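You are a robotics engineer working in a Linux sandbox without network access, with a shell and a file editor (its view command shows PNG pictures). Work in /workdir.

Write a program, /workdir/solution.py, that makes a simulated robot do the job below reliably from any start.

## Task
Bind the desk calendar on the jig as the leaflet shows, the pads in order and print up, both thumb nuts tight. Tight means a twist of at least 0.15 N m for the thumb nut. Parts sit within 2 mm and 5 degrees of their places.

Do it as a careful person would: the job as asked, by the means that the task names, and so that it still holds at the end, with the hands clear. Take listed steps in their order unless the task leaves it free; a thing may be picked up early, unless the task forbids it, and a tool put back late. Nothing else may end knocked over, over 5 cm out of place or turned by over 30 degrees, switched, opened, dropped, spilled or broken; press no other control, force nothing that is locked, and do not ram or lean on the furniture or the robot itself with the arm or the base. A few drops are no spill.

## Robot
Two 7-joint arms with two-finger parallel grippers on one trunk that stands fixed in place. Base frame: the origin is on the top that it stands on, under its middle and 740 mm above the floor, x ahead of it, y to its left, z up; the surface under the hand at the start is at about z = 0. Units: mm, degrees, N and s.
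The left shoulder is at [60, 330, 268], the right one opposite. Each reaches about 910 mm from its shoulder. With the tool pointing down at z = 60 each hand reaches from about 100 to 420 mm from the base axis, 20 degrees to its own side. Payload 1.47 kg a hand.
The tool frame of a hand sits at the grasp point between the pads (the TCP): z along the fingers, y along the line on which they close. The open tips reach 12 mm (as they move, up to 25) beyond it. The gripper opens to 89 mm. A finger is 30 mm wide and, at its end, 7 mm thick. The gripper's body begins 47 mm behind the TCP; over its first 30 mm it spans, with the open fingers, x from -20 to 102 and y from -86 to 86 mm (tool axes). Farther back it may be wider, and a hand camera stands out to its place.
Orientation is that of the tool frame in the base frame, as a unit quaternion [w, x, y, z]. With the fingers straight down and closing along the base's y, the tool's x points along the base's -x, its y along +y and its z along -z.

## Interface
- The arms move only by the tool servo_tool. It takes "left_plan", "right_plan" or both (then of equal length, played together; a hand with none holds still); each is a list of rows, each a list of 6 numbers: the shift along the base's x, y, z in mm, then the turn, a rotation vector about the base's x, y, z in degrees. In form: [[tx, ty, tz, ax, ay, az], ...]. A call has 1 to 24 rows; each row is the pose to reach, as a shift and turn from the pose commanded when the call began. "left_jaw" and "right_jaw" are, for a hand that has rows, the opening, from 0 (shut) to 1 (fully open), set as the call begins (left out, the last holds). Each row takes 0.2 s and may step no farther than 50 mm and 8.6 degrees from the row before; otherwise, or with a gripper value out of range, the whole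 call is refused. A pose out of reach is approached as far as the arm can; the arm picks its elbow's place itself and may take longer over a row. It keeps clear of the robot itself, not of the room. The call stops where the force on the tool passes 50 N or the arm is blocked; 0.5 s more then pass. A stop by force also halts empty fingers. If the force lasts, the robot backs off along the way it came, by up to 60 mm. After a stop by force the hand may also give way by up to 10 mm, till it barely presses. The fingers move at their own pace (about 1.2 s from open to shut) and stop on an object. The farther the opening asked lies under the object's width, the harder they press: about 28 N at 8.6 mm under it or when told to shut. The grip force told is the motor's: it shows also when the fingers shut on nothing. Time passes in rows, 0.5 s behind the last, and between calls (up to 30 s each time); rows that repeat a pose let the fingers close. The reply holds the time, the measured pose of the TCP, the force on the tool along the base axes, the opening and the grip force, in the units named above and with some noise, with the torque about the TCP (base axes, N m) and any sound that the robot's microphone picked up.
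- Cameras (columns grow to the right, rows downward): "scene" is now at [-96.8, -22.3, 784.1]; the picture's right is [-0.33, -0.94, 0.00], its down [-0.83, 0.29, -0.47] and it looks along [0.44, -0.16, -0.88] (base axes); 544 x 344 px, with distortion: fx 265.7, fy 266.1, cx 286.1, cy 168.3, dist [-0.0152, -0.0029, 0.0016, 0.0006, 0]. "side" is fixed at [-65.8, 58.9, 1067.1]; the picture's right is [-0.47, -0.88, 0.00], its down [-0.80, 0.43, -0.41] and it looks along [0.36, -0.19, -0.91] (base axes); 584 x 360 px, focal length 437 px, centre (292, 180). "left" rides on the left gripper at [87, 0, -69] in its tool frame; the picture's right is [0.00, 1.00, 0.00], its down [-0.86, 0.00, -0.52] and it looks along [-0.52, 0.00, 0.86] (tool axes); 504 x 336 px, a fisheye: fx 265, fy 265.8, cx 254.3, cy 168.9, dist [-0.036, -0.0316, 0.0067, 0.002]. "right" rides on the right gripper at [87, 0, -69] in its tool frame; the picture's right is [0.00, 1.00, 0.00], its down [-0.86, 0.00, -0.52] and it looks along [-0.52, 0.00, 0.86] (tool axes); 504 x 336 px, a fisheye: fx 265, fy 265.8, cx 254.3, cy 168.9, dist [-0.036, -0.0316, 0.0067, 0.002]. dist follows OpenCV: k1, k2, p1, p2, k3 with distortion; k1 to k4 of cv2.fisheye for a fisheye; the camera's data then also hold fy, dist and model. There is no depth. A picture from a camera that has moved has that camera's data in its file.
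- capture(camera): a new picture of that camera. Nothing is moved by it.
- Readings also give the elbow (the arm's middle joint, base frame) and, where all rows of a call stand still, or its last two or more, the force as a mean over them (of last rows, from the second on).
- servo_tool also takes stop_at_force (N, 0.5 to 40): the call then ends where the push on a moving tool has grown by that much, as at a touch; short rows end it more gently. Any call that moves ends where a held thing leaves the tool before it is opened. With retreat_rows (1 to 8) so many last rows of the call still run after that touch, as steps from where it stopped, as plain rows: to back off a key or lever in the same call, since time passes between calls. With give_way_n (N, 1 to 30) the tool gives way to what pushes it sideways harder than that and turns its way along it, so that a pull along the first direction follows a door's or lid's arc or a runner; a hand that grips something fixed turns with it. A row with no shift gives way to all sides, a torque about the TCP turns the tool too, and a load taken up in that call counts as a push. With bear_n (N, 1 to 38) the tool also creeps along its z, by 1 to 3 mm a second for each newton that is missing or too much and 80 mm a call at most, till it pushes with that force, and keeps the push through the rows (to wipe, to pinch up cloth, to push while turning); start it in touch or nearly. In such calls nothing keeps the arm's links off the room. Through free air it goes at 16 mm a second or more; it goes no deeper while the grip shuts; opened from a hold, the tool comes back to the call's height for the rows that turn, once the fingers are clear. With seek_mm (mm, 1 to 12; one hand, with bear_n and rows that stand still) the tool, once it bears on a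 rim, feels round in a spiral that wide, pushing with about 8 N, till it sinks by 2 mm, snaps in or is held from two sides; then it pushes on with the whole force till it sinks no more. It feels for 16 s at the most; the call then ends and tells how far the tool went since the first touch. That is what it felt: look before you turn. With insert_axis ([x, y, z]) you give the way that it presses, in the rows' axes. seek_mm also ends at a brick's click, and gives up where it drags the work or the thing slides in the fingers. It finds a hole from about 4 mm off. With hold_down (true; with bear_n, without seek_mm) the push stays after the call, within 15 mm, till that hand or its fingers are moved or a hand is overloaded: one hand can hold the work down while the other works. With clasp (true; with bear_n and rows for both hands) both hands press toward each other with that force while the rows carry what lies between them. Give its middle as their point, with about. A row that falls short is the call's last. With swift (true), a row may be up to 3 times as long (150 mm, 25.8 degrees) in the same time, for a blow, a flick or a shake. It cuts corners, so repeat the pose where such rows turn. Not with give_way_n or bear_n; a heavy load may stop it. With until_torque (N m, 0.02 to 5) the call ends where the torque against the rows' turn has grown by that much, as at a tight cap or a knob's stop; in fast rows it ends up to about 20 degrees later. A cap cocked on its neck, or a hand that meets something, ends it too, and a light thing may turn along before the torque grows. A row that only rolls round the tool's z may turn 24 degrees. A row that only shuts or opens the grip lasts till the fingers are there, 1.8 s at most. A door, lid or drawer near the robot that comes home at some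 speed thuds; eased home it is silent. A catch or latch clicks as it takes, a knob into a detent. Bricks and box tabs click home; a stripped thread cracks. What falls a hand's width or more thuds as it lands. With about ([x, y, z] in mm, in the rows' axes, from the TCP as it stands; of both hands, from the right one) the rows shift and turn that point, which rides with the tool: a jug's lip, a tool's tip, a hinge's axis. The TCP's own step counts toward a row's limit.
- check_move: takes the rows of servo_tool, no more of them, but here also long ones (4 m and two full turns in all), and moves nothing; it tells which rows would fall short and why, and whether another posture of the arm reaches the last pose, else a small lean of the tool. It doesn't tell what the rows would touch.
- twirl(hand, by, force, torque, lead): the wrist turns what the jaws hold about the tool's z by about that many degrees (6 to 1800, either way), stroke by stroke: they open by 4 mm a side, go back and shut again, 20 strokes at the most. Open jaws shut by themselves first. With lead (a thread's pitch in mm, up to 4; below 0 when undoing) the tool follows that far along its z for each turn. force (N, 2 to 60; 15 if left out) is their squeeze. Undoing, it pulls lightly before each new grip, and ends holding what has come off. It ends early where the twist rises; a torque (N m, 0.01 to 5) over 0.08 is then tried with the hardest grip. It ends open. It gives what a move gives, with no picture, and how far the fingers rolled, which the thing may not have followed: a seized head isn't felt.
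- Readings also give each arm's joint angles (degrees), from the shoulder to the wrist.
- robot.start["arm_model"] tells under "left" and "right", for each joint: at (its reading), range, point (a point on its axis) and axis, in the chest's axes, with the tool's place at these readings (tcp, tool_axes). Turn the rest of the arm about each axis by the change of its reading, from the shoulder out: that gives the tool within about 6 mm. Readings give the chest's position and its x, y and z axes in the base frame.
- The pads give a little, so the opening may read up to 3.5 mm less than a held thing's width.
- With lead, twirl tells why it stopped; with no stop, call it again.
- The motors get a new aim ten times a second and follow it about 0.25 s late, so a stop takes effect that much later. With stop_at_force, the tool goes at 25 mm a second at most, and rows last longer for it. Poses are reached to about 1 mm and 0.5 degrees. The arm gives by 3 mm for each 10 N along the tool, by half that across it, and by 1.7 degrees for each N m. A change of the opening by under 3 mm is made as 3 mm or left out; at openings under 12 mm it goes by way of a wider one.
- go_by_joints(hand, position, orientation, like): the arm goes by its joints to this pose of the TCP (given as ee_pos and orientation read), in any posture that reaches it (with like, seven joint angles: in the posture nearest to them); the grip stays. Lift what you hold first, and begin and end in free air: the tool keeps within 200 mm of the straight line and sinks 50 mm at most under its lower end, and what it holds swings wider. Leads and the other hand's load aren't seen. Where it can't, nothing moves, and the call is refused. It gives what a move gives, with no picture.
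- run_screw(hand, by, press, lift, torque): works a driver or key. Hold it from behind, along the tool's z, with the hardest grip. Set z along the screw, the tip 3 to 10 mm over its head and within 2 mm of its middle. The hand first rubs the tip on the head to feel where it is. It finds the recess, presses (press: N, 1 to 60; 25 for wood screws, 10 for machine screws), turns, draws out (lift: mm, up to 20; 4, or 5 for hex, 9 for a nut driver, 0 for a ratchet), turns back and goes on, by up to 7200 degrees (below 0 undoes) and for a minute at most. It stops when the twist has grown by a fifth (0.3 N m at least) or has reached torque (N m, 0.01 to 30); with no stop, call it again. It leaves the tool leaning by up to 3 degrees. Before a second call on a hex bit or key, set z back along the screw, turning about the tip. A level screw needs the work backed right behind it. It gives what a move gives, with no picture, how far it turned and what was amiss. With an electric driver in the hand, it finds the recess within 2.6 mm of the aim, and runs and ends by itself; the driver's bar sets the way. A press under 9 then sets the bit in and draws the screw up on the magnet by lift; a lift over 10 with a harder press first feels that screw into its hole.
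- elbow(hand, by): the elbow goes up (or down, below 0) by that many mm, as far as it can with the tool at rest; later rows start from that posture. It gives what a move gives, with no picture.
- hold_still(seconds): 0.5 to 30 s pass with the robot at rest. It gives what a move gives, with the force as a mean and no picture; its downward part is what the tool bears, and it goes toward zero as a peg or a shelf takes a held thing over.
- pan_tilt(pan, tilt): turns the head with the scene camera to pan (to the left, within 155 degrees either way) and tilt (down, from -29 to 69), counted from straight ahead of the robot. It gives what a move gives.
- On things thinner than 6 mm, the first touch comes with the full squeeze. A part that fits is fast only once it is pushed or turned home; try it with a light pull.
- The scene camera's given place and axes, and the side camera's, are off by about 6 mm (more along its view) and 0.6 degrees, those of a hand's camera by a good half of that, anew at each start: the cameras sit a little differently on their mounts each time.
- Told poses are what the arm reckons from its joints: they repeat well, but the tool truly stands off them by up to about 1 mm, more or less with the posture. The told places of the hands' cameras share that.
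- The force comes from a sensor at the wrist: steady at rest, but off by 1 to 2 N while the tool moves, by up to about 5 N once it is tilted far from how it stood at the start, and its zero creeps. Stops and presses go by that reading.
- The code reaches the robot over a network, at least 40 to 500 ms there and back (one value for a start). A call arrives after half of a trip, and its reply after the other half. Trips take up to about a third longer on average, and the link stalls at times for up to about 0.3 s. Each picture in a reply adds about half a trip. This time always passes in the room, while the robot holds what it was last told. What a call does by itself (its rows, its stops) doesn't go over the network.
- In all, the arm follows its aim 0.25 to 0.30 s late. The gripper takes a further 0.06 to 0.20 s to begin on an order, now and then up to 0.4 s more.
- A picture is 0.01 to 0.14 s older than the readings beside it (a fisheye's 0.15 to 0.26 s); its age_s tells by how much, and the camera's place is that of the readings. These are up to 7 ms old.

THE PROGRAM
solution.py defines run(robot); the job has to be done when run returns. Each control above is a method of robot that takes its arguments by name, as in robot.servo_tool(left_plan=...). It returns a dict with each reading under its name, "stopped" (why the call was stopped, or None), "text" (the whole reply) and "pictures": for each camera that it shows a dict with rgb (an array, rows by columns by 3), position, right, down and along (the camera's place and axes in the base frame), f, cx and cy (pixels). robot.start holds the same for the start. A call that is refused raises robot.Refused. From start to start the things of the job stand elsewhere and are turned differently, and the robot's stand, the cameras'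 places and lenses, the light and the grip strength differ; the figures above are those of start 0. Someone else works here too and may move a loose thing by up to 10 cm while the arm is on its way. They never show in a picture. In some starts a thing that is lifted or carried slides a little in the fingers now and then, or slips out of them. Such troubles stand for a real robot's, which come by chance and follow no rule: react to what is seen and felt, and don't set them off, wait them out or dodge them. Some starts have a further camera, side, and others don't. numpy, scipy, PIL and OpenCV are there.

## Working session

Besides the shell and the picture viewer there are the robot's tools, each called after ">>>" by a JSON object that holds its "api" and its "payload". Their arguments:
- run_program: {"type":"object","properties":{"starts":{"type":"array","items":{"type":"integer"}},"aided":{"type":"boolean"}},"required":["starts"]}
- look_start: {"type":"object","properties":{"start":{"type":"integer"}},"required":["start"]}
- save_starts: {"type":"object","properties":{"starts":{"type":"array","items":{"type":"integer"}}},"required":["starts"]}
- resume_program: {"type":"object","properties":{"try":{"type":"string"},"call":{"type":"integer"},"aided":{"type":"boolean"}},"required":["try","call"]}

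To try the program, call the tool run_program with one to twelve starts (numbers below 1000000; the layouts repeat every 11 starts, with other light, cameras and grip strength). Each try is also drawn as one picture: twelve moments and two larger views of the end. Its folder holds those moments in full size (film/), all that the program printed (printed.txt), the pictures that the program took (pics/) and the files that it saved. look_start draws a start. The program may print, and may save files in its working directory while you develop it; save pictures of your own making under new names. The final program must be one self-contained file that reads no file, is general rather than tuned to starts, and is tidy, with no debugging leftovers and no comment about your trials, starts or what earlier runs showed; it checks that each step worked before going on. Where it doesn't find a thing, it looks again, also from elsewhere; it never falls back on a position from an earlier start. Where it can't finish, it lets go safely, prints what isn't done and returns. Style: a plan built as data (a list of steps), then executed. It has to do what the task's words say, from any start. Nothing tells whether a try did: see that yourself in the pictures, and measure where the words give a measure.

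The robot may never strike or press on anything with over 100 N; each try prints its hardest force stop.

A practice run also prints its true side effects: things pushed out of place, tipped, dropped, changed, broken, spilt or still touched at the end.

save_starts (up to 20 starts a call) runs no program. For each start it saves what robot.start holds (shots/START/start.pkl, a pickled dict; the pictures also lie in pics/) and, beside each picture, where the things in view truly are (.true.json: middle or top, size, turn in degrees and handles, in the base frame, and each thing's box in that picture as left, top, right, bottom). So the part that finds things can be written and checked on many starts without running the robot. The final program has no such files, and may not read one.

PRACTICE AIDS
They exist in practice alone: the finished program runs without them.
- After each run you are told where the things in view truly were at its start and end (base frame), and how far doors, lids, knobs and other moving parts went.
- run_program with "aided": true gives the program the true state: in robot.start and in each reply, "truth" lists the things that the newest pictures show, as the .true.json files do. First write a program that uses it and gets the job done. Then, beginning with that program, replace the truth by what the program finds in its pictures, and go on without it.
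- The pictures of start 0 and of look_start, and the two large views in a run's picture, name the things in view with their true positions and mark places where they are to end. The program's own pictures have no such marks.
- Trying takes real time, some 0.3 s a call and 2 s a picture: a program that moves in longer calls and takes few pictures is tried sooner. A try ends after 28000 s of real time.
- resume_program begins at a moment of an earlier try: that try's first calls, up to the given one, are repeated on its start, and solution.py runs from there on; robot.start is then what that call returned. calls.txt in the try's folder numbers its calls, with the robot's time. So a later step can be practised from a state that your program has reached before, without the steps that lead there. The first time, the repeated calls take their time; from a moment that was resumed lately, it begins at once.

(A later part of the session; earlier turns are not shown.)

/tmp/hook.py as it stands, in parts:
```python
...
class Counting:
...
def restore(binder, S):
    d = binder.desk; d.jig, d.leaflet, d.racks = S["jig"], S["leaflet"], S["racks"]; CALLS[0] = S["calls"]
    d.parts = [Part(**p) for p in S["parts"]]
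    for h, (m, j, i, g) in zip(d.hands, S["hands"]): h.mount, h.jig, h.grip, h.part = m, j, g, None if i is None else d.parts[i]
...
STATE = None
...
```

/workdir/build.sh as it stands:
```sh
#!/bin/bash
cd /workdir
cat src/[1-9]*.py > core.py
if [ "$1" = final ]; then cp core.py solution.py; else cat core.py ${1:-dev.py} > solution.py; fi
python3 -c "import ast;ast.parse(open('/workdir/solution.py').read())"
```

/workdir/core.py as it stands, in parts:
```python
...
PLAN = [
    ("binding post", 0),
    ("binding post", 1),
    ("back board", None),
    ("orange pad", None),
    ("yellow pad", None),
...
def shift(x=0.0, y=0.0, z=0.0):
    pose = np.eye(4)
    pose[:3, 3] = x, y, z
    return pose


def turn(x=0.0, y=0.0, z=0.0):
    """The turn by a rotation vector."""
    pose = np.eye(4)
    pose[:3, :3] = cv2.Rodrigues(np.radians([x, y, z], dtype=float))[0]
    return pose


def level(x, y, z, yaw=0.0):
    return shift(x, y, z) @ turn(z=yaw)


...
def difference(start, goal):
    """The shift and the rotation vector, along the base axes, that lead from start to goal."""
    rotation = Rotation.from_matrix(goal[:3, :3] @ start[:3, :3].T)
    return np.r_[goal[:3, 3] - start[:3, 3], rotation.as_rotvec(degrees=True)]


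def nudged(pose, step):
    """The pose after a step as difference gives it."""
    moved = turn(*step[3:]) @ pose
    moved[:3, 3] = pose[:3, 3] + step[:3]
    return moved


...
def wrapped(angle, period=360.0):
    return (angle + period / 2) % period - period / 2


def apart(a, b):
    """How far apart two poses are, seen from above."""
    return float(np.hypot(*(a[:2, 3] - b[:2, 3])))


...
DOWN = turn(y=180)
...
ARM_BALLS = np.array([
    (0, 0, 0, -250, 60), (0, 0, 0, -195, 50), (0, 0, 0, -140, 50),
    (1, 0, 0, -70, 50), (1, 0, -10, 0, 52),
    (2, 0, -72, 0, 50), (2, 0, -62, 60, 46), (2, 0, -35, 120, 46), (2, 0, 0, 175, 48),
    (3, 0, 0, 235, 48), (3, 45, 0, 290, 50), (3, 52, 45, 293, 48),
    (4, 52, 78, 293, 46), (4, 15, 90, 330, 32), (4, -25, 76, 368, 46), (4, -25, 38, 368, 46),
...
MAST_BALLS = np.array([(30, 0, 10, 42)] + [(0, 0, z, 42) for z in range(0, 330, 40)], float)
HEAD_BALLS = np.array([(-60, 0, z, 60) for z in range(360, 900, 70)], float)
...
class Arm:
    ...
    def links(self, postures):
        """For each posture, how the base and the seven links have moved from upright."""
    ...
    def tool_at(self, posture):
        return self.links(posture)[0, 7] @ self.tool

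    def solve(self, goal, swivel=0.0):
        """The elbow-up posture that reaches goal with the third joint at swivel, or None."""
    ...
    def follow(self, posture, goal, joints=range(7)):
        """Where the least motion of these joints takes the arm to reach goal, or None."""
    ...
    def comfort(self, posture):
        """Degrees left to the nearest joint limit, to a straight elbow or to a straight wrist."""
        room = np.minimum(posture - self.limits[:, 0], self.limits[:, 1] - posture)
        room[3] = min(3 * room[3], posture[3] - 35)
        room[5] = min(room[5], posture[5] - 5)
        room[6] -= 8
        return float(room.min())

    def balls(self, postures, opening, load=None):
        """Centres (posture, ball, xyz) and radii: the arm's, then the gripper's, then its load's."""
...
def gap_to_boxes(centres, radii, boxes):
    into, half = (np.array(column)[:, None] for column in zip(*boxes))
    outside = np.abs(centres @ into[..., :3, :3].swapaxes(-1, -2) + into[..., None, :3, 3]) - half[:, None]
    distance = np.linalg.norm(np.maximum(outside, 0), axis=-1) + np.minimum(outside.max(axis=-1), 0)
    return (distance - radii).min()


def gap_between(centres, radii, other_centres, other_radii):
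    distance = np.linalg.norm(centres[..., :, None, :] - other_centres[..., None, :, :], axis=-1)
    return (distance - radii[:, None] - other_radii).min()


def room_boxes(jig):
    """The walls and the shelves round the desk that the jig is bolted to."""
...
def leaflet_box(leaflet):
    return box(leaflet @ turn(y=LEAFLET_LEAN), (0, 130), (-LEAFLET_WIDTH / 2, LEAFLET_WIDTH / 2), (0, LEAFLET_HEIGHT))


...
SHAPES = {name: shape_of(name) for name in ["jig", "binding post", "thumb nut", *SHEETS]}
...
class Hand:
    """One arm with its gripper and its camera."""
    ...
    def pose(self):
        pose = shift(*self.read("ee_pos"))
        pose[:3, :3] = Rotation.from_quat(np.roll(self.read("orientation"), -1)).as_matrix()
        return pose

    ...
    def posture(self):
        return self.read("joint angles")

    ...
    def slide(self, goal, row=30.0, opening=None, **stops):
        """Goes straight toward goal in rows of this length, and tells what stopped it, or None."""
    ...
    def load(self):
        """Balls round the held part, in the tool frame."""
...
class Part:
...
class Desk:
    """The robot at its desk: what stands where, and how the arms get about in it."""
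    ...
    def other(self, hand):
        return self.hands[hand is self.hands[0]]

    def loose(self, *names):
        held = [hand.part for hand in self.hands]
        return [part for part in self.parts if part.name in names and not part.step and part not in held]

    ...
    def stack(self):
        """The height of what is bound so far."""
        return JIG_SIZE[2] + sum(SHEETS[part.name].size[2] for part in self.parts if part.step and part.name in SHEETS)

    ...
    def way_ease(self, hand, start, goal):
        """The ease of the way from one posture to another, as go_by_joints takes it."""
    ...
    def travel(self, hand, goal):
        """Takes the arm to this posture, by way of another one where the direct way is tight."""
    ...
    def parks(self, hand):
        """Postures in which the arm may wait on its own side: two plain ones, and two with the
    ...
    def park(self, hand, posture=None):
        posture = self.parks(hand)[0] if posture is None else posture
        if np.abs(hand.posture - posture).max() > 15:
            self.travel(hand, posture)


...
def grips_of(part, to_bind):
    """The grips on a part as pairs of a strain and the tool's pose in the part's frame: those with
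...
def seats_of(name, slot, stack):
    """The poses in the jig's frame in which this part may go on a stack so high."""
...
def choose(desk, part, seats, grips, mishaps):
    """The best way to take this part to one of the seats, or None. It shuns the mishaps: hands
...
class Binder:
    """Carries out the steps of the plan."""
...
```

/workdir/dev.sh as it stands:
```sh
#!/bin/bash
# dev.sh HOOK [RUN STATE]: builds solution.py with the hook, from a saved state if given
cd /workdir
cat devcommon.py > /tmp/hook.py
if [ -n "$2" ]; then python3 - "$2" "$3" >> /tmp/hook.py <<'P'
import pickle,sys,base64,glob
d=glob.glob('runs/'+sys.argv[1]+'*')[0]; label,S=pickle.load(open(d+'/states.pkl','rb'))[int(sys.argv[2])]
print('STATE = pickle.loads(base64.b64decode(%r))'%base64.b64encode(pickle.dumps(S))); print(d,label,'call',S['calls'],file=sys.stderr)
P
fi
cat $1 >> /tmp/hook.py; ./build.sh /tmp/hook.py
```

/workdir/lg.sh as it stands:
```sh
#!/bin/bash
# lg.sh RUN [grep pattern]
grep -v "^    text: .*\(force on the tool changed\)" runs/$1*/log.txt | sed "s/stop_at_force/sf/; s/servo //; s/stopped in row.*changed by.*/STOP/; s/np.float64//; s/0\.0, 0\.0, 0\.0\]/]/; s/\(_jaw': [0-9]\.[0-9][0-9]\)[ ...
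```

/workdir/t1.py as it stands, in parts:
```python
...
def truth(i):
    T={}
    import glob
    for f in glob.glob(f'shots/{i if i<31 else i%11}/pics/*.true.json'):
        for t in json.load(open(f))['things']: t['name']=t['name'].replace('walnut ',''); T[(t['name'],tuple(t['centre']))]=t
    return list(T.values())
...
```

```bash
cd /workdir && grep -n -B3 -A3 "no free way" runs/018_start117/log.txt | cut -c1-260 | head -70; cat runs/018_start117/calls.txt | tail -5 | cut -c1-300; cat t3.py | head -60
```

```text
478-===== 20 ('bind', 'thumb nut', 1) call 326 cpu 75 wall 1882
479-    choose thumb nut (200.4 -221.0 0.0 | 0.0 0.0 0.0) ('left', np.float64(0.47), '(200.4 -221.0 28.5 | 0.0 -0.0 0.0)', [81.0, 41.0, -135.0, 141.0, 29.0, 73.0, -26.0])
480-    choose thumb nut (200.4 -221.0 0.0 | 0.0 0.0 0.0) ('left', np.float64(0.9), '(198.6 -227.8 28.5 | 0.0 -0.0 75.0)', [10.0, -28.0, 0.0, 143.0, 0.0, 65.0, -0.0])
481:!!! TROUBLE the right arm has no free way
482-===== 21 ('bind', 'thumb nut', 1) call 326 cpu 122 wall 1930
483-    choose thumb nut (200.4 -221.0 0.0 | 0.0 0.0 0.0) ('left', np.float64(0.47), '(200.4 -221.0 28.5 | 0.0 0.0 -135.0)', [81.0, 41.0, -135.0, 141.0, 29.0, 73.0, -26.0])
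484-    choose thumb nut (200.4 -221.0 0.0 | 0.0 0.0 0.0) ('left', np.float64(0.9), '(203.9 -215.0 28.5 | 0.0 -0.0 -120.0)', [10.0, -28.0, 0.0, 143.0, 0.0, 65.0, -0.0])
485:!!! TROUBLE the right arm has no free way
486-===== 22 ('bind', 'thumb nut', 1) call 326 cpu 169 wall 1978
487-    choose thumb nut (200.4 -221.0 0.0 | 0.0 0.0 0.0) ('left', np.float64(0.47), '(200.4 -221.0 28.5 | -0.0 0.0 -30.0)', [81.0, 41.0, -135.0, 141.0, 29.0, 73.0, -26.0])
488-    choose thumb nut (200.4 -221.0 0.0 | 0.0 0.0 0.0) ('left', np.float64(0.9), '(194.3 -217.5 28.5 | -0.0 0.0 -30.0)', [10.0, -28.0, 0.0, 143.0, 0.0, 65.0, -0.0])
489:!!! TROUBLE the right arm has no free way
490-===== 23 ('bind', 'thumb nut', 1) call 326 cpu 214 wall 2024
491-    choose thumb nut (200.4 -221.0 0.0 | 0.0 0.0 0.0) ('left', np.float64(0.47), '(200.4 -221.0 28.5 | 0.0 -0.0 150.0)', [81.0, 41.0, -135.0, 141.0, 29.0, 73.0, -26.0])
492-    choose thumb nut (200.4 -221.0 0.0 | 0.0 0.0 0.0) ('left', np.float64(0.9), '(194.3 -217.5 28.5 | 0.0 -0.0 150.0)', [10.0, -28.0, 0.0, 143.0, 0.0, 65.0, -0.0])
493:!!! TROUBLE the right arm has no free way
494-===== 24 ('bind', 'thumb nut', 1) call 326 cpu 257 wall 2072
495-    choose thumb nut (200.4 -221.0 0.0 | 0.0 0.0 0.0) ('left', np.float64(0.43), '(200.4 -221.0 28.5 | 0.0 0.0 15.0)', [81.0, 41.0, -135.0, 141.0, 29.0, 73.0, -26.0])
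496-    choose thumb nut (200.4 -221.0 0.0 | 0.0 0.0 0.0) ('left', np.float64(0.82), '(207.2 -219.2 28.5 | 0.0 0.0 -165.0)', [10.0, -28.0, 0.0, 143.0, 0.0, 65.0, -0.0])
497:!!! TROUBLE the right arm has no free way
498-===== 25 ('bind', 'thumb nut', 1) call 326 cpu 303 wall 2134
499-    choose thumb nut (200.4 -221.0 0.0 | 0.0 0.0 0.0) ('left', np.float64(0.43), '(200.4 -221.0 28.5 | 0.0 0.0 15.0)', [81.0, 41.0, -135.0, 141.0, 29.0, 73.0, -26.0])
500-    choose thumb nut (200.4 -221.0 0.0 | 0.0 0.0 0.0) ('right', np.float64(0.76), '(208.3 -213.1 31.1 | 0.0 -12.0 -135.0)', [-19.0, -31.0, 25.0, 142.0, 14.0, 66.0, -12.0])
378 930.0 s servo_tool
379 930.2 s capture
380 931.4 s servo_tool
381 934.1 s go_by_joints
382 935.3 s hold_still
from t1 import *
import time,sys
class R:
    class Refused(Exception): pass
def desk_of(i):
    r=R(); r.start=pickle.load(open(f'shots/{i}/start.pkl','rb')); d=Desk(r); d.jig=jigof(i)
    for h in d.hands: h.jig=d.jig
    for t in truth(i):
        if t['name']=='leaflet': d.leaflet=level(*t['centre'][:2],0,t['yaw']+90)@shift(-98,0,0)
        if t['name'] in SHAPES:
            p=Part(t['name'],level(*t['centre'][:2],t['foot_top_z'][0],t['yaw']+90)); d.parts.append(p)
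            if p.pose[2,3]>10: d.racks[p.name]=rack_boxes(p.pose)
    return d
if __name__=='__main__':
  for i in map(int,sys.argv[1:]):
    d=desk_of(i); print('layout',i,[len(d.parks(h)) for h in d.hands],[[tuple(q[[0,2]].round().astype(int).tolist()) for q in d.parks(h)] for h in d.hands]); stack=30
    for name,slot in PLAN:
        t=time.time(); part=[p for p in d.parts if p.name==name and not p.step][0]; seats=seats_of(name,slot,stack)
        try:
            c=choose(d,part,seats,grips_of(part,True),[])
            if c is None or c.merit<(0.5 if name=='thumb nut' else 0): print('  relay, direct merit',c and c.merit); seats=spare_seats(d,part); c=choose(d,part,seats,grips_of(part,False),[])
            if c is None: raise Trouble('none')
            tool=part.pose@c.grip
            e=d.reach(c.hand,[above(tool),tool],clear_opening(name),d.low_boxes(part),c.idle)[0]; e2,q2,seat=best_seat(d,c.hand,part,c.grip,seats,c.idle)
            print('  %-12s %-5s'%(name[:12],c.hand.side),part.pose[:2,3],'yaw %4.0f tilt %2.0f idle %4.0f %4.0f'%(yaw_of(tool),180-tilt_of(tool),c.idle[0],c.idle[2]),'J3 %3.0f %3.0f'%(c.posture[2],q2[2]),'ease %.2f %.2f'%(e,e2),'%.1fs'%(time.time()-t))
        except Trouble as x: print('  ',x,part.pose[:2,3],'%.1fs'%(time.time()-t))
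        part.pose=d.jig@seats_of(name,slot,stack)[0]; part.step=(name,slot)
        if name in SHEETS: stack+=SHEETS[name].size[2]
```

```bash
cd /workdir && for r in 111 113 114 115 116 117 118 119 120; do echo == $r; grep -B2 "TROUBLE.*slipped" runs/018_start$r/log.txt | grep -v "^--" | cut -c1-250; done; grep -l "slipped" runs/*/printed.txt
```

```text
== 111
== 113
== 114
== 115
== 116
196 304s servo r (6, [0.0, 0.0, 25.0, 0.0, 0.0, 0.0])  -> (404.2 -432.9 61.5 | -0.2 -0.2 91.9) F [0.0, 0.4, 0.2] M [-0.06, 0.0, -0.01] o 47.1 stopped in row 6 (right hand): the held thing left the tool; the commanded pose is now the measured one
    text: right joints allow a turn about the tool's z of: [100.0, -240.0] | stopped in row 6 (right hand): the held thing left the tool; the commanded pose is now the measured one
!!! TROUBLE the yellow pad slipped out of the fingers
236 364s servo l (6, [0.0, 0.0, 25.0, 0.0, 0.0, 0.0])  -> (379.3 269.8 60.8 | 0.0 0.2 99.8) F [-0.2, 0.1, 0.0] M [-0.01, -0.03, 0.0] o 45.9 stopped in row 6 (left hand): the held thing left the tool; the commanded pose is now the measured one
    text: left joints allow a turn about the tool's z of: [100.0, -290.0] | stopped in row 6 (left hand): the held thing left the tool; the commanded pose is now the measured one
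!!! TROUBLE the pink pad slipped out of the fingers
352 531s go_by l   -> (333.4 39.5 270.0 | 5.4 8.5 -104.9) F [0.6, 0.9, -0.1] M [-0.14, 0.08, -0.01] o 45.9 stopped (left hand): the held thing left the tool; the commanded pose is now the measured one
    text: heard: thud | stopped (left hand): the held thing left the tool; the commanded pose is now the measured one
!!! TROUBLE the green cover slipped out of the fingers
== 117
== 118
== 119
68 135s servo l (6, [0.0, 0.0, 25.0, 0.0, 0.0, 0.0])  -> (392.2 -110.4 79.3 | 0.0 0.0 64.3) F [0.0, -0.1, -0.3] M [0.02, 0.0, -0.02] o 0.0 stopped in row 6 (left hand): the held thing left the tool; the commanded pose is now the measured one
    text: left joints allow a turn about the tool's z of: [150.0, -270.0] | stopped in row 6 (left hand): the held thing left the tool; the commanded pose is now the measured one
!!! TROUBLE the binding post slipped out of the fingers
164 276s servo l (6, [0.0, 0.0, 25.0, 0.0, 0.0, 0.0])  -> (273.2 248.3 64.0 | 0.1 -19.6 83.6) F [0.0, 0.1, -0.5] M [0.07, 0.03, -0.04] o 46.8 stopped in row 6 (left hand): the held thing left the tool; the commanded pose is now the measured one
    text: left joints allow a turn about the tool's z of: [130.0, -70.0] | stopped in row 6 (left hand): the held thing left the tool; the commanded pose is now the measured one
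!!! TROUBLE the orange pad slipped out of the fingers
205 344s servo l (6, [0.0, 0.0, 25.0, 0.0, 0.0, 0.0])  -> (273.2 247.9 62.4 | 0.4 20.3 -95.8) F [0.0, 0.4, 0.1] M [-0.01, 0.03, -0.04] o 46.8 stopped in row 5 (left hand): the held thing left the tool; the commanded pose is now the measured one
    text: left joints allow a turn about the tool's z of: [320.0, -50.0] | stopped in row 5 (left hand): the held thing left the tool; the commanded pose is now the measured one
!!! TROUBLE the orange pad slipped out of the fingers
239 399s servo l (5, [0.0, 0.0, 86.4, 0.0, 0.0, 0.0])  -> (276.1 277.2 150.9 | -0.0 -19.8 -96.0) F [0.1, 0.0, -0.1] M [-0.06, 0.0, -0.03] o 46.8 stopped in row 5 (left hand): the held thing left the tool; the commanded pose is now the measured one
    text: left joints allow a turn about the tool's z of: [320.0, -160.0] | stopped in row 5 (left hand): the held thing left the tool; the commanded pose is now the measured one
!!! TROUBLE the orange pad slipped out of the fingers
== 120
runs/018_start116/printed.txt
runs/018_start119/printed.txt
```

```bash
cd /workdir && cat t1.py | head -30; cat > off.py <<'E'
"""offline: a Desk rebuilt from a run's state and the postures of a view"""
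from t1 import *
import glob
class R:
    class Refused(Exception): pass
def posture_from(arm, balls, pose):
    best=None
    for sw in (0,-40,40,-135,-90):
        q=arm.solve(pose,sw)
        if q is None: continue
        r=least_squares(lambda q:np.r_[(arm.balls(q,50)[0][0,:len(ARM_BALLS)]-balls).ravel()],q)
        if best is None or r.cost<best.cost: best=r
    q=best.x; q[6]=wrapped(q[6]); return q
def desk_at(run, state, view):
    d0=glob.glob(f'runs/{run}*')[0]; D=pickle.load(open(d0+'/views.pkl','rb')); label,S=pickle.load(open(d0+'/states.pkl','rb'))[state]
    r=R(); r.start=pickle.load(open('shots/0/start.pkl','rb')); d=Desk(r)
    d.jig,d.leaflet,d.racks=S['jig'],S['leaflet'],S['racks']; d.parts=[Part(**p) for p in S['parts']]
    for h,(m,j,i,g) in zip(d.hands,S['hands']): h.mount,h.jig,h.grip,h.part=m,j,g,None if i is None else d.parts[i]
    w=D['views'][view]; c=w['balls'][0][len(MAST_BALLS):]; n=len(c)//2
    for k,h in enumerate(d.hands):
        q=posture_from(h.arm,c[k*n:k*n+len(ARM_BALLS)],w['hands'][k][1]); setq(h,q); h.reading[h.side+'_opening']=w['hands'][k][2]
    return d,D
def setq(h,q):
    p=h.arm.tool_at(q); h.reading[h.side+'_joint angles']=q; h.reading[h.side+'_ee_pos']=p[:3,3]; h.reading[h.side+'_orientation']=np.roll(Rotation.from_matrix(p[:3,:3]).as_quat(),1)
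def view_before(run,call):
    D=pickle.load(open(glob.glob(f'runs/{run}*')[0]+'/views.pkl','rb')); return max(i for i,w in enumerate(D['views']) if w['call']<=call)
def fake(d):
    def go(self,q):
        qs=np.linspace(self.posture,q,30); tr=(self.arm.links(qs)[:,7]@self.arm.tool)[:,:3,3]
        print('   go',self.side,self.posture.round(),'->',q.round(),'tcp',tr[0].round(),tr[-1].round(),'minz',tr[:,2].min().round(),'maxz',tr[:,2].max().round(),'stray',np.linalg.norm(tr-np.linspace(tr[0],tr[-1],30),axis=1).max().round(),'ease %.2f'%d.way_ease(self,self.posture,q)); setq(self,q)
    def rise(self,h,row=0):
        if self.pose[2,3]<h-5: setq(self,self.arm.follow(self.posture,shift(z=h-self.pose[2,3])@self.pose))
    Hand.go=go; Hand.rise=rise; Hand.call=lambda *a,**k:None
E
cat > t16.py <<'E'
from off import *
np.set_printoptions(suppress=True,linewidth=200)
for run,st,call in (('018_start114',0,78),('018_start115',6,149)):
    d,D=desk_at(run,st,view_before(run,call)); fake(d)
    name,slot=[s for s in PLAN if s not in [p.step for p in d.parts]][0]; seats=seats_of(name,slot,d.stack())
    part=min(d.loose(name),key=lambda p:apart(p.pose,d.jig@seats[0])); c=choose(d,part,seats,grips_of(part,True),[])
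    print(run,[h.posture.round() for h in d.hands],c.hand.side)
    d.park(d.other(c.hand),c.idle); d.travel(c.hand,c.posture)
E
./build.sh final; python3 t16.py
```

```text
from core import *
import pickle,json,core
np.set_printoptions(precision=2,suppress=True,linewidth=200)
def start_view(i,cam):
    S=pickle.load(open(f'shots/{i}/start.pkl','rb'))
    if cam not in S['pictures']: return None,S
    C=[MAST_BALLS[:9,:3]];R=[MAST_BALLS[:9,3]]
    for h in('left','right'):
        c,r=Arm(h,S).balls(S[h+'_joint angles'],89); C.append(c[0]);R.append(r)
    return View(S['pictures'][cam],(np.vstack(C),np.concatenate(R))),S
def truth(i):
    T={}
    import glob
    for f in glob.glob(f'shots/{i if i<31 else i%11}/pics/*.true.json'):
        for t in json.load(open(f))['things']: t['name']=t['name'].replace('walnut ',''); T[(t['name'],tuple(t['centre']))]=t
    return list(T.values())
def jigof(i): return level(*( (236,-123.5) if i%11==3 else (336,-173.5) if i%11>5 else (286,-173.5)),0)
if __name__=='__main__':
    st={}
    w0=core.wood_among
    def w(c): r=w0(c); st.setdefault('wood',[]).append(r); return r
    core.wood_among=w
    for i in range(31):
        for cam in('scene','left','right'):
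            v,S=start_view(i,cam)
            g=np.stack(np.meshgrid(np.linspace(-1,1,7),np.linspace(-1,1,15)),-1).reshape(-1,2)
            items=[(t['name'],level(*t['centre'][:2],t['foot_top_z'][1],t['yaw']+90),(t['size'][1],t['size'][0])) for t in truth(i) if t['name'] in SHEETS]+[('jig',jigof(i)@shift(z=30),(52,170))]
            for n,p,s in items:
                X=carry(p,np.c_[g*np.array(s)*0.3,g[:,0]*0])
                if v.shows(X)>0.9: st.setdefault(n+' '+('scene' if cam=='scene' else 'hand'),[]).append(np.median(sample(v.colour,v.project(X)),axis=0))
018_start114 [array([  25.,   11.,    1.,  114.,   -0.,   56., -117.]), array([-29., -28.,  -1., 143.,  -0.,  65., -22.])] left
   go right [-29. -28.  -1. 143.  -0.  65. -22.] -> [-45. -28.   0. 143.   0.  65.  -0.] tcp [ 346. -495.  230.] [ 293. -563.  230.] minz 230.0 maxz 230.0 stray 3.0 ease 0.81
   go left [  25.   11.    1.  114.   -0.   56. -117.] -> [ 77.  11.   0. 116.   0.  52.   9.] tcp [517. 107. 170.] [ 172. -161.  150.] minz 150.0 maxz 170.0 stray 50.0 ease 0.70
018_start115 [array([-17., -30.,  24., 142.,  13.,  66., -22.]), array([ 31., -28.,   4., 167.,   4.,  41., 123.])] right
   go right [ 31. -36.   4. 162.   4.  53. 124.] -> [ 77.  16.   0. 113.   3.  41. -14.] tcp [ 282. -174.  150.] [177. 222. 150.] minz 150.0 maxz 179.0 stray 65.0 ease 0.33
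```

```bash
cd /workdir && ./lg.sh 018_start114 "^(7[0-9]|8[0-3]) " 120 | grep -v "hold_still\|capture"; echo; ./lg.sh 018_start115 "^(15[0-9]|32[89]|33[0-9]) " 120 | grep -v "hold_still\|capture"; echo; ./lg.sh 018_start119 "^(17[0-9]|18[0-9]) " 120 | grep -v "hold_still\|capture"; echo;  ./lg.sh 018_start116 "^(42[0-9]|43[0-3]) " 120 | grep -v "hold_still\|capture"
cat > t16.py <<'E'
from off import *
np.set_printoptions(suppress=True,linewidth=200)
for run,st,call in (('018_start114',0,78),('018_start115',20,333),('018_start119',8,181),('018_start116',17,425)):
    d,D=desk_at(run,st,view_before(run,call)); print(run,[h.posture.round() for h in d.hands]); print([[q.round() for q in d.parks(h)] for h in d.hands][0])
    if '114' in run:
        for yaw in (-143.4,6.6): print(d.hands[0].arm.solve(level(170,-168,150,yaw)@DOWN).round())
E
python3 t16.py
```

```text
70 142s go_by r   -> (160.0 -500.0 220.1 | -0.1 -0.0 135.1) F [0.0, -0.2, 0.2] M [0.01, 0.0, 0.01] o 88.8 
73 146s go_by r   -> (345.4 -494.9 230.0 | -0.1 0.1 150.0) F [-0.1, 0.1, 0.6] M [-0.03, 0.0, 0.01] o 88.8 
75 150s go_by l   -> (431.1 233.3 215.1 | -1.5 -1.9 119.5) F [-0.4, 0.0, 0.6] M [-0.01, -0.06, 0.0] o 88.8 
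76 152s go_by l   -> (517.7 107.2 169.7 | 0.1 -0.1 44.8) F [-0.2, 0.2, 0.4] M [-0.03, -0.04, 0.01] o 88.8 
79 go_by_joints REFUSED it found no way there; nothing moved
80 158s go_by l   -> (178.6 -165.3 149.7 | 0.3 -0.0 6.7) F [0.1, -0.2, 0.2] M [0.03, 0.02, 0.0] o 88.8 
83 161s l (4, [1.4, -0.6, -59.9, -0.2, -0.0, -0.8]) {'left_jaw': 0.23} -> (180.0 -166.2 89.8 | 0.0 0.2 5.8) F [-0.1, 0.0

150 305s r (4, [0.0, 0.0, 50.4, ])  -> (282.3 -174.1 150.2 | 0.1 -0.9 90.3) F [-0.2, 0.2, -0.1] M [-0.02, -0.03, -0.01] 
151 go_by_joints REFUSED it found no way there; nothing moved
152 327s go_by r   -> (176.7 240.5 149.8 | -0.0 -19.8 89.8) F [-0.1, -0.3, 0.7] M [] o 71.3 
155 331s r (5, [0.1, 0.4, -75.7, 0.1, -0.0, -0.2]) {'right_jaw': 0.79} -> (177.3 240.8 74.1 | -0.0 -20.2 89.4) F [-0.2, 
157 334s r (3, [-0.5, 0.1, -10.1, -0.2, 0.0, 0.3])  -> (176.1 240.6 63.9 | 0.0 -19.9 89.7) F [-0.3, -0.2, 0.5] M [-0.02,
158 335s r (2, [0.7, 0.3, 0.1, 0.1, -0.0, -0.2])  -> (177.2 241.6 64.0 | 0.0 -19.9 89.7) F [-0.1, -0.1, 0.7] M [-0.02, -
159 336s r (2, [-0.4, -0.7, 0.0, 0.1, -0.0, -0.2])  -> (177.1 240.5 63.9 | 0.0 -19.9 89.7) F [-0.2, -0.3, 0.5] M [0.02, 
328 624s l (6, [-0.4, -0.6, -84.2, -0.0, 0.1, -0.1]) {'left_jaw': 0.42} -> (339.0 -140.2 65.3 | 0.0 11.9 0.1) F [0.1, 0.
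330 627s l (11, [0.0, 0.0, 84.7, ])  -> (339.0 -140.4 150.5 | 0.0 11.9 0.1) F [0.3, 0.6, -1.0] M [-0.09, 0.08, 0.01] o 3
331 629s go_by l   -> (310.2 -199.5 219.6 | 0.1 0.1 -0.1) F [-0.2, 0.6, -1.0] M [-0.09, -0.01, -0.01] o 38.0 
334 go_by_joints REFUSED it found no way there; nothing moved
335 632s go_by l   -> (309.7 -199.8 219.9 | 0.1 0.2 -0.1) F [-0.1, 0.6, -0.9] M [-0.09, 0.0, -0.01] o 38.0 
338 636s go_by l   -> (159.6 -149.9 220.0 | 0.1 0.0 -45.2) F [0.1, 0.2, -0.8] M [-0.02, 0.04, 0.0] o 38.0 

170 288s go_by l   -> (300.1 -299.4 170.4 | -0.1 0.3 -0.1) F [0.0, 0.2, 0.0] M [-0.03, 0.01, -0.03] o 46.8 
173 293s go_by l   -> (359.5 1.4 220.1 | -0.2 0.1 45.0) F [-0.1, 0.7, 0.2] M [-0.08, 0.0, -0.03] o 46.8 
176 297s go_by l   -> (432.1 154.8 250.3 | -1.4 -2.8 89.3) F [0.0, 0.0, -0.2] M [0.01, 0.01, -0.02] o 46.8 
177 299s go_by l   -> (384.7 272.2 230.2 | -0.0 0.1 169.8) F [0.1, 0.0, -0.1] M [0.0, 0.01, -0.02] o 46.8 
179 303s go_by r   -> (510.0 -409.3 169.6 | -0.1 0.2 90.0) F [0.0, -0.2, 0.0] M [0.03, 0.01, 0.0] o 70.9 
182 go_by_joints REFUSED it found no way there; nothing moved
183 308s go_by r   -> (309.4 -150.0 219.8 | 0.1 0.3 -180.0) F [0.2, -0.2, 0.1] M [0.03, 0.02, 0.0] o 70.9 
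186 312s go_by r   -> (459.9 -250.5 220.0 | -0.1 -0.0 134.9) F [0.0, -0.2, -0.1] M [0.02, 0.01, 0.01] o 71.2 
189 318s go_by r   -> (210.7 -300.3 219.7 | 0.1 -0.1 179.8) F [0.2, -0.2, -0.1] M [0.02, 0.03, 0.01] o 70.9 

421 640s go_by r   -> (345.5 -495.1 229.2 | -0.2 0.2 150.0) F [-0.1, 0.4, 0.0] M [-0.05, -0.02, -0.01] o 71.1 
423 643s go_by l   -> (251.8 357.7 169.8 | -0.1 0.2 135.2) F [0.1, 0.5, 0.0] M [-0.07, 0.02, 0.0] o 45.9 
426 648s go_by l   -> (384.3 272.4 229.6 | 0.0 -0.2 170.1) F [0.1, 0.6, 0.0] M [-0.09, 0.01, 0.0] o 45.9 
428 go_by_joints REFUSED it found no way there; nothing moved
429 651s go_by r   -> (310.0 -199.5 220.2 | 0.0 -0.3 -134.8) F [-0.2, 0.4, 0.2] M [-0.04, -0.04, 0.0] o 71.1 
432 655s go_by r   -> (409.3 -50.9 220.1 | -0.0 -0.0 -135.0) F [0.1, 0.1, 0.1] M [-0.01, 0.01, 0.0] o 71.1 
018_start114 [array([  25.,   11.,    1.,  114.,   -0.,   56., -117.]), array([-29., -28.,  -1., 143.,  -0.,  65., -22.])]
[array([-19., -31.,  25., 142.,  14.,  66., -12.]), array([ 136.,   41., -135.,  141.,   29.,   73.,  -26.])]
[ 78.  13.   0. 115.   0.  53. 114.]
[ 78.  12.   0. 115.   0.  53. -96.]
018_start115 [array([  61.,   23.,    5.,   88.,   -2.,   69., -115.]), array([-45., -27.,  -0., 143.,   0.,  65.,  22.])]
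[array([-19., -31.,  25., 142.,  14.,  66., -12.]), array([ 136.,   41., -135.,  141.,   29.,   73.,  -26.])]
018_start119 [array([-17., -30.,  24., 142.,  13.,  66.,  22.]), array([-15.,   1.,   5., 125.,  -1.,  53.,  56.])]
[array([-19., -31.,  25., 142.,  14.,  66., -12.]), array([ 136.,   41., -135.,  141.,   29.,   73.,  -26.])]
018_start116 [array([-27., -64.,  18., 170.,  17.,  74., -53.]), array([-28., -28.,  -2., 143.,  -1.,  65.,  -0.])]
[array([-19., -31.,  25., 142.,  14.,  66., -12.]), array([ 136.,   41., -135.,  141.,   29.,   73.,  -26.])]
```

```bash
cd /workdir && cat > dev_probe.py <<'E'
def run(robot):
    r = Counting(robot); b = Binder(r); restore(b, STATE); d = b.desk; L, Rr = d.hands
    L.call("hold_still", seconds=0.5)
    home = L.posture; print("home", home, Rr.posture)
    goal = L.arm.solve(level(170, -168, 150, -143.4) @ DOWN)
    def attempt(h, q, back=None):
        q0 = h.posture
        try: h.go(q); print("ok     ", q0.round(), np.round(q), "reached", h.posture.round(), "t", h.reading["time"])
        except Trouble as t: print("refused", q0.round(), np.round(q)); return False
        if back is not None: h.go(back)
        return True
    for j7 in (114, 90, 70, 55, 30):
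        q = goal.copy(); q[6] = j7
        if attempt(L, q): break
    attempt(L, goal)
    attempt(L, home)
    attempt(L, np.r_[L.posture[:6], -117]); attempt(L, np.r_[L.posture[:6], 114]); attempt(L, np.r_[L.posture[:6], -140])
    def carry_to(h, goal):
        q = h.posture; start = h.pose; step = difference(start, goal); n = int(max(np.linalg.norm(step[:3]) / 25, np.linalg.norm(step[3:]) / 7)) + 1
        for k in range(1, n + 1): q = h.arm.follow(q, nudged(start, step * k / n))
        t = h.reading["time"]; s = h.slide(goal, 25.0); print("carry", n, "pred", q.round(), "real", h.posture.round(), s, round(h.reading["time"] - t, 1))
    attempt(L, L.arm.solve(level(380, 270, 150, 100) @ DOWN))
    carry_to(L, level(290, -170, 150, 90) @ DOWN)
    carry_to(L, level(180, 250, 150, 0) @ DOWN @ turn(y=-20))
    carry_to(L, level(290, -170, 150, 90) @ DOWN @ turn(y=-20))
    carry_to(L, level(500, 100, 150, 0) @ DOWN)
    attempt(L, L.arm.solve(level(380, 270, 150, 100) @ DOWN, 40))
    carry_to(L, level(290, -170, 150, 90) @ DOWN)
    attempt(L, L.arm.solve(level(380, 270, 150, 100) @ DOWN, -40))
    carry_to(L, level(290, -170, 150, 90) @ DOWN)
E
./dev.sh dev_probe.py 018_start114 0
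```

```text
runs/018_start114 ('bind', 'binding post', 0) call 78
```

>>> {"api": "resume_program", "payload": {"try": "018_start114", "call": 78}}

```text
start 114: the program ran to its end; ended at 211 s after 17 calls; force stops 0; side effects: pressed on wall south with the arm or base; picture: runs/019_start114/film.png
truly, at the start (base frame, mm): back board middle [298.0, -391.0, 19.0], turned -94.0 degrees; orange pad middle [347.0, 245.0, 20.0], turned -91.0 degrees; yellow pad middle [391.0, -397.0, 20.0], turned -94.0 degrees; pink pad middle [533.0, 240.0, 20.0], turned -91.0 degrees; blue pad middle [205.0, -385.0, 20.0], turned -94.0 degrees; green cover middle [440.0, 243.0, 19.0], turned -91.0 degrees; walnut header bar middle [181.0, -8.0, 5.0], turned 124.0 degrees; binding post middle [543.0, -396.0, 25.0], turned -10.0 degrees; binding post middle [175.0, -166.0, 25.0], turned 111.0 degrees; thumb nut middle [361.0, -1.0, 7.0], turned -62.0 degrees; thumb nut middle [240.0, -261.0, 7.0], turned -103.0 degrees; leaflet middle [595.0, -114.0, 133.0], turned -91.0 degrees; pad board middle [298.0, -391.0, 9.0], turned -94.0 degrees; pocket notebook middle [597.0, -580.0, 6.0], turned -86.0 degrees; pad board middle [440.0, 243.0, 9.0], turned -91.0 degrees; scented candle middle [610.0, 267.0, 600.0], turned -80.0 degrees
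truly, at the end (base frame, mm): back board middle [298.0, -391.0, 19.0], turned -94.0 degrees; orange pad middle [347.0, 245.0, 20.0], turned -91.0 degrees; yellow pad middle [391.0, -397.0, 20.0], turned -94.0 degrees; pink pad middle [533.0, 240.0, 20.0], turned -91.0 degrees; blue pad middle [205.0, -385.0, 20.0], turned -94.0 degrees; green cover middle [440.0, 243.0, 19.0], turned -91.0 degrees; walnut header bar middle [181.0, -8.0, 5.0], turned 124.0 degrees; binding post middle [543.0, -396.0, 25.0], turned -10.0 degrees; binding post middle [175.0, -166.0, 25.0], turned 111.0 degrees; thumb nut middle [361.0, -1.0, 7.0], turned -62.0 degrees; thumb nut middle [240.0, -261.0, 7.0], turned -103.0 degrees; pad board middle [298.0, -391.0, 9.0], turned -94.0 degrees; leaflet middle [595.0, -114.0, 133.0], turned -91.0 degrees; pocket notebook middle [597.0, -580.0, 6.0], turned -86.0 degrees
home [  24.8   10.8    1.3  113.6   -0.4   55.6 -108.9] [-29.1 -27.7  -0.9 142.8  -0.4  64.8   0.3]
refused [  25.   11.    1.  114.   -0.   56. -109.] [ 78.  12.   0. 115.  -0.  53. 114.]
ok      [  25.   11.    1.  114.   -0.   56. -109.] [ 78.  12.   0. 115.  -0.  53.  90.] reached [ 76.  12.   2. 115.  -0.  53.  90.] t 159.5
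refused [ 76.  12.   2. 115.  -0.  53.  90.] [ 78.  12.   0. 115.  -0.  53. 114.]
ok      [ 76.  12.   2. 115.  -0.  53.  90.] [  25.   11.    1.  114.   -0.   56. -109.] reached [  28.   11.   -2.  114.    0.   56. -110.] t 164.4
ok      [  28.   11.   -2.  114.    0.   56. -110.] [  28.   11.   -2.  114.    0.   56. -117.] reached [  27.   11.   -1.  114.    0.   56. -117.] t 165.4
ok      [  27.   11.   -1.  114.    0.   56. -117.] [ 27.  11.  -1. 114.   0.  56. 114.] reached [ 29.  11.  -3. 114.   0.  55. 114.] t 170.8
ok      [ 29.  11.  -3. 114.   0.  55. 114.] [  29.   11.   -3.  114.    0.   55. -140.] reached [  26.   11.    0.  114.   -0.   56. -140.] t 176.6
ok      [  26.   11.    0.  114.   -0.   56. -140.] [ 11. -22.   0. 152.  -0.  50. -69.] reached [ 11. -22.  -0. 153.   0.  49. -69.] t 178.8
carry 18 pred [ 39.  22.  29. 105. -13.  57. -16.] real [ 40.  22.  29. 104. -13.  57. -16.] None 4.5
carry 18 pred [  62. -117.    8.  188.  -10.   99. -124.] real [ 41. -30.  25. 158.  -1.  48. -80.] stopped in row 13 (left hand): the arm was blocked (forearm on something outside); the commanded pose is now the measured one 4.0
carry 11 pred [ 46.  39.  32.  78. -24.  88.  -9.] real [ 48.  39.  30.  78. -24.  88. -10.] None 3.0
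carry 14 pred [  -8.   13.   37.  118.  -10.   52. -145.] real [  -7.   12.   36.  118.   -9.   52. -146.] None 3.8
ok      [  -7.   12.   36.  118.   -9.   52. -146.] [-30. -28.  40. 152.  23.  53. -87.] reached [-30. -29.  40. 152.  23.  53. -87.] t 196.3
carry 18 pred [-65. -33. 121. 103.  32.  62. -46.] real [-64. -34. 119. 103.  34.  63. -47.] None 4.5
refused [-64. -34. 119. 103.  34.  63. -47.] [ 51. -28. -40. 152. -23.  53. -51.]
carry 18 pred [ 35.  23.  35. 104. -16.  57. -14.] real [ 36.  23.  33. 104. -15.  57. -14.] None 4.6
```

```bash
cd /workdir && cat > t16.py <<'E'
from off import *
np.set_printoptions(suppress=True,linewidth=200)
run='018_start117'
d,D=desk_at(run,20,view_before(run,326)); print(run,[h.posture.round() for h in d.hands],[h.pose[:3,3].round() for h in d.hands]); print([[q.round() for q in d.parks(h)] for h in d.hands][1])
fake(d); h=d.hands[1]; h.rise(150); print(h.posture.round())
def parts(hand,postures):
    other=d.other(hand); centres,radii=hand.arm.balls(postures,hand.opening); beyond,sizes=other.arm.balls(other.posture,89)
    link=np.r_[ARM_BALLS[:,0],np.full(len(radii)-len(ARM_BALLS),7)]
    sh,arm,wr,tool,fa=((centres[:,l],radii[l]) for l in (link<=2,link>=2,link>=5,link==7,(link==5)|(link==6)))
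    return dict(room=gap_to_boxes(*arm,room_boxes(d.jig)),leaf=gap_to_boxes(*arm,[leaflet_box(d.leaflet)]),other=gap_between(*arm,beyond[0],sizes),mast=gap_between(*arm,MAST_BALLS[:,:3],MAST_BALLS[:,3]),head=gap_between(*arm,HEAD_BALLS[:,:3],HEAD_BALLS[:,3]),self=gap_between(*wr,*sh),comf=min(hand.arm.comfort(p) for p in np.atleast_2d(postures)))
for g in d.parks(h):
    print(g.round(), d.way_ease(h,h.posture,h.posture), d.way_ease(h,g,g), d.way_ease(h,h.posture,g))
    qs=np.linspace(h.posture,g,9)
    for q in qs: print('  ',h.arm.tool_at(q)[:3,3].round(),{k:round(v) for k,v in parts(h,q).items()})
    break
E
python3 t16.py; ./lg.sh 018_start117 "^(30[0-9]|31[0-9]|32[0-6]) |choose" 150 | grep -v "hold_still\|capture" | tail -32 | head -22
```

```text
018_start117 [array([ 37.,  21.,  23., 106.,  -9.,  56.,  -5.]), array([-45., -27.,  -0., 142.,  -0.,  65.,  22.])] [array([ 350., -130.,  144.]), array([ 294., -563.,  230.])]
[array([-45., -28.,   0., 143.,   0.,  65.,  -0.]), array([ 10., -28.,   0., 143.,   0.,  65.,  -0.]), array([  81.,   41., -135.,  141.,   29.,   73.,  -26.]), array([ 136.,   41., -135.,  141.,   29.,   73.,  -26.])]
[-45. -27.  -0. 142.  -0.  65.  22.]
[-45. -28.   0. 143.   0.  65.  -0.] 0.3664627829634696 0.8087294604022958 0.4218325565819356
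   [ 294. -563.  230.] {'room': 15, 'leaf': 358, 'other': 158, 'mast': 187, 'head': 150, 'self': 153, 'comf': 60}
   [ 294. -563.  230.] {'room': 16, 'leaf': 358, 'other': 158, 'mast': 187, 'head': 150, 'self': 153, 'comf': 60}
   [ 293. -563.  230.] {'room': 18, 'leaf': 358, 'other': 158, 'mast': 187, 'head': 150, 'self': 153, 'comf': 60}
   [ 293. -563.  230.] {'room': 20, 'leaf': 358, 'other': 158, 'mast': 187, 'head': 150, 'self': 153, 'comf': 60}
   [ 293. -563.  230.] {'room': 22, 'leaf': 358, 'other': 158, 'mast': 187, 'head': 150, 'self': 153, 'comf': 60}
   [ 293. -563.  230.] {'room': 25, 'leaf': 358, 'other': 158, 'mast': 187, 'head': 150, 'self': 153, 'comf': 60}
   [ 293. -563.  230.] {'room': 27, 'leaf': 358, 'other': 158, 'mast': 187, 'head': 150, 'self': 153, 'comf': 60}
   [ 293. -563.  230.] {'room': 30, 'leaf': 358, 'other': 158, 'mast': 187, 'head': 150, 'self': 153, 'comf': 60}
   [ 293. -563.  230.] {'room': 32, 'leaf': 358, 'other': 158, 'mast': 187, 'head': 150, 'self': 153, 'comf': 60}
300 494s l (2, [-1.3, 0.0, -9.8, -0.1, -0.0, -0.1])  -> (450.2 -210.3 53.4 | -0.0 -0.0 29.7) F [0.2, 0.4, 0.3] M [-0.04, 0.03, 0.01] o 38.0 
301 496s l (8, [-0.5, -0.1, -24.8, 0.0, -0.0, 0.3]) {'sf': 6.0} -> (449.2 -210.8 28.5 | -0.0 -0.0 30.1) F [0.1, 0.5, 0.1] M [-0.05, 0.0, 0.02] o 38.0 
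302 498s l (6, [0.0, 0.0, 0.0, ]) {'left_jaw': 0.15} -> (449.2 -210.7 28.4 | -0.0 -0.0 30.1) F [0.2, 0.6, 0.2] M [-0.05, 0.02, 0.01] o 22.9 
303 500s l (6, [0.0, 0.0, 25.0, ])  -> (448.9 -210.6 53.7 | -0.0 -0.0 30.1) F [-0.1, 0.6, -0.4] M [-0.07, -0.03, 0.0] o 22.9 
305 503s l (5, [0.0, 0.0, 96.3, ])  -> (448.9 -210.6 149.9 | -0.2 0.1 30.1) F [0.3, 0.5, -0.3] M [-0.05, 0.03, 0.01] o 22.9 
306 507s go_by l   -> (350.6 -130.3 150.4 | -0.0 -0.3 -179.7) F [0.3, 0.5, -0.1] M [-0.06, 0.02, 0.01] o 22.9 
309 510s l (3, [-0.5, -0.1, -35.5, 0.1, -0.2, 0.1])  -> (349.5 -129.6 114.6 | 0.3 -0.3 -179.8) F [0.2, 0.4, -0.3] M [-0.04, 0.01, 0.01] o 22.9 
311 511s l (2, [0.6, -0.2, -6.3, 0.2, -0.6, 0.1])  -> (350.6 -130.2 108.6 | -0.1 0.3 -179.8) F [0.3, 0.3, -0.1] M [-0.02, 0.02, 0.0] o 22.9 
312 512s l (2, [-0.5, 0.4, -0.3, -0.2, 0.1, 0.1])  -> (349.4 -129.7 108.1 | 0.3 0.1 -179.8) F [-0.2, 0.5, 0.2] M [-0.05, -0.04, 0.01] o 22.9 
313 513s l (2, [0.7, -0.1, 0.2, 0.2, -0.1, 0.1])  -> (350.8 -130.2 108.2 | -0.1 0.3 -179.3) F [0.3, 0.2, -0.1] M [-0.01, 0.02, 0.01] o 22.9 
314 516s l (16, [0.0, 0.0, -14.0, ]) {'sf': 4.0} -> (351.4 -130.0 102.7 | -0.1 0.2 -179.3) F [0.4, 0.7, 0.9] M [-0.06, 0.04, 0.02] o 22.9 STOP
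315 518s l (8, [0, 0, 0, 0, 0, -64]) {'bear_n': 5} -> (350.7 -131.2 102.4 | -0.2 0.4 116.2) F [0.2, -0.2, 4.7] M [-0.04, 0.09, 0.03] o 22.9 
316 521s l (8, [0, 0, 0, 0, 0, -64]) {'bear_n': 5} -> (349.6 -131.0 102.4 | -0.1 0.4 52.5) F [-1.3, 1.0, 4.6] M [0.03, 0.05, 0.03] o 22.9 
317 523s l (8, [0, 0, 0, 0, 0, -64]) {'bear_n': 5} -> (349.5 -130.1 102.2 | 0.1 0.1 -11.6) F [-1.6, 1.2, 4.0] M [0.02, 0.09, 0.04] o 22.9 
318 572s twirl l  {'by': 720, 'torque': 0.25, 'lead': 1.0} -> (350.4 -129.4 101.3 | -0.0 0.3 -12.1) F [0.2, 0.2, 0.5] M [-0.02, 0.02, 0.01] o 34.9 
320 622s twirl l  {'by': 720, 'torque': 0.25, 'lead': 1.0} -> (351.3 -130.0 100.3 | 0.4 0.7 -12.6) F [0.4, 0.5, 0.1] M [-0.05, 0.03, 0.01] o 34.9 
322 667s twirl l  {'by': 720, 'torque': 0.25, 'lead': 1.0} -> (350.7 -130.2 99.1 | 0.5 -0.5 117.5) F [0.3, 0.4, 0.2] M [-0.03, 0.03, 0.01] o 34.4 the 
324 669s l (4, [0.0, 0.0, 0.0, ]) {'left_jaw': 0.42} -> (350.7 -130.2 99.1 | 0.5 -0.5 117.5) F [0.2, 0.4, 0.2] M [-0.04, 0.03, 0.01] o 38.4 
325 671s l (7, [0.0, 0.0, 45.0, ])  -> (350.0 -130.5 143.9 | 0.5 -0.5 117.5) F [0.0, 0.3, 0.0] M [-0.02, -0.02, 0.01] o 38.4 
    choose thumb nut (200.4 -221.0 0.0 | 0.0 0.0 0.0) ('left', (0.47), '(200.4 -221.0 28.5 | 0.0 -0.0 0.0)', [81.0, 41.0, -135.0, 141.0, 29.0, 73.0, -
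    choose thumb nut (200.4 -221.0 0.0 | 0.0 0.0 0.0) ('left', (0.9), '(198.6 -227.8 28.5 | 0.0 -0.0 75.0)', [10.0, -28.0, 0.0, 143.0, 0.0, 65.0, -0.0
    choose thumb nut (200.4 -221.0 0.0 | 0.0 0.0 0.0) ('left', (0.47), '(200.4 -221.0 28.5 | 0.0 0.0 -135.0)', [81.0, 41.0, -135.0, 141.0, 29.0, 73.0,
```

```bash
cd /workdir && python3 - <<'E'
from t1 import *
import collections
S=collections.defaultdict(list)
for i in range(31):
    for t in truth(i):
        if t['name'] not in SHAPES: S[t['name']].append((i%11,tuple(int(x) for x in t['centre']),tuple(int(x) for x in t['size'])))
for n,v in S.items(): print(n,len(v),sorted(set(v))[:3] if n not in('leaflet','pad board') else v[0])
E
cat t15.py; cp -r src src_018
```

```text
leaflet 31 (0, (591, -110, 133), (420, 193, 265))
pad board 49 (0, (345, -456, 9), (180, 270, 17))
pocket notebook 22 [(0, (597, -580, 6), (105, 148, 12)), (1, (597, -580, 6), (105, 148, 12)), (2, (597, -580, 6), (105, 148, 12))]
scented candle 33 [(0, (607, -178, 600), (72, 72, 80)), (0, (607, -60, 600), (72, 72, 80)), (0, (608, 52, 600), (72, 72, 80))]
from vw import *
import glob
st={}
for d in sorted(glob.glob('runs/01[78]_*')):
    run=d[5:]; s=int(run.split('start')[1]); T=[t for t in truth(s%11) if t['name'] in SHEETS]; V=load(run)
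    for v in V[1:]:
        for t in T:
            n=t['name']; p=level(*t['centre'][:2],t['foot_top_z'][0],t['yaw']+90)
            if any(q[0]==n and (q[2] or apart(q[1],p)>20) for q in v.parts) or v.hand[4] or s in(116,119) and v.n>40: continue
            top=SHAPES[n][0][0]; g=np.stack(np.meshgrid(np.linspace(-.7,.7,9),np.linspace(-.9,.9,41),1),-1).reshape(-1,3); X=carry(p,g*top.max(0))
            gr=v.grain(p[:3,3])
            if gr>1.45 or v.shows(X)<.7: continue
            px=v.project(X); c=sample(v.colour,px)[sample(v.free,px)>.5]; m=np.median(c,0)
            who=min(COLOURS,key=lambda k:np.linalg.norm((m-COLOURS[k])/COLOUR_SPREAD))
            lum=c[:,2]; ink=np.mean(np.abs(lum-m[2])>.2); dif=np.mean(np.abs(np.diff(sample(v.colour,px)[:,2].reshape(41,9),axis=0)))
            st.setdefault(n,[]).append((*m,ink,dif,gr,s,v.n,who==n))
            if who!=n: print(run,v.n,n,'->',who,m,round(gr,2))
pickle.dump(st,open('/tmp/col.pkl','wb'))
for n,a in st.items():
    a=np.array(a); print(n,len(a),'med',np.median(a[:,:5],0),'min',a[:,:5].min(0),'max',a[:,:5].max(0))
```

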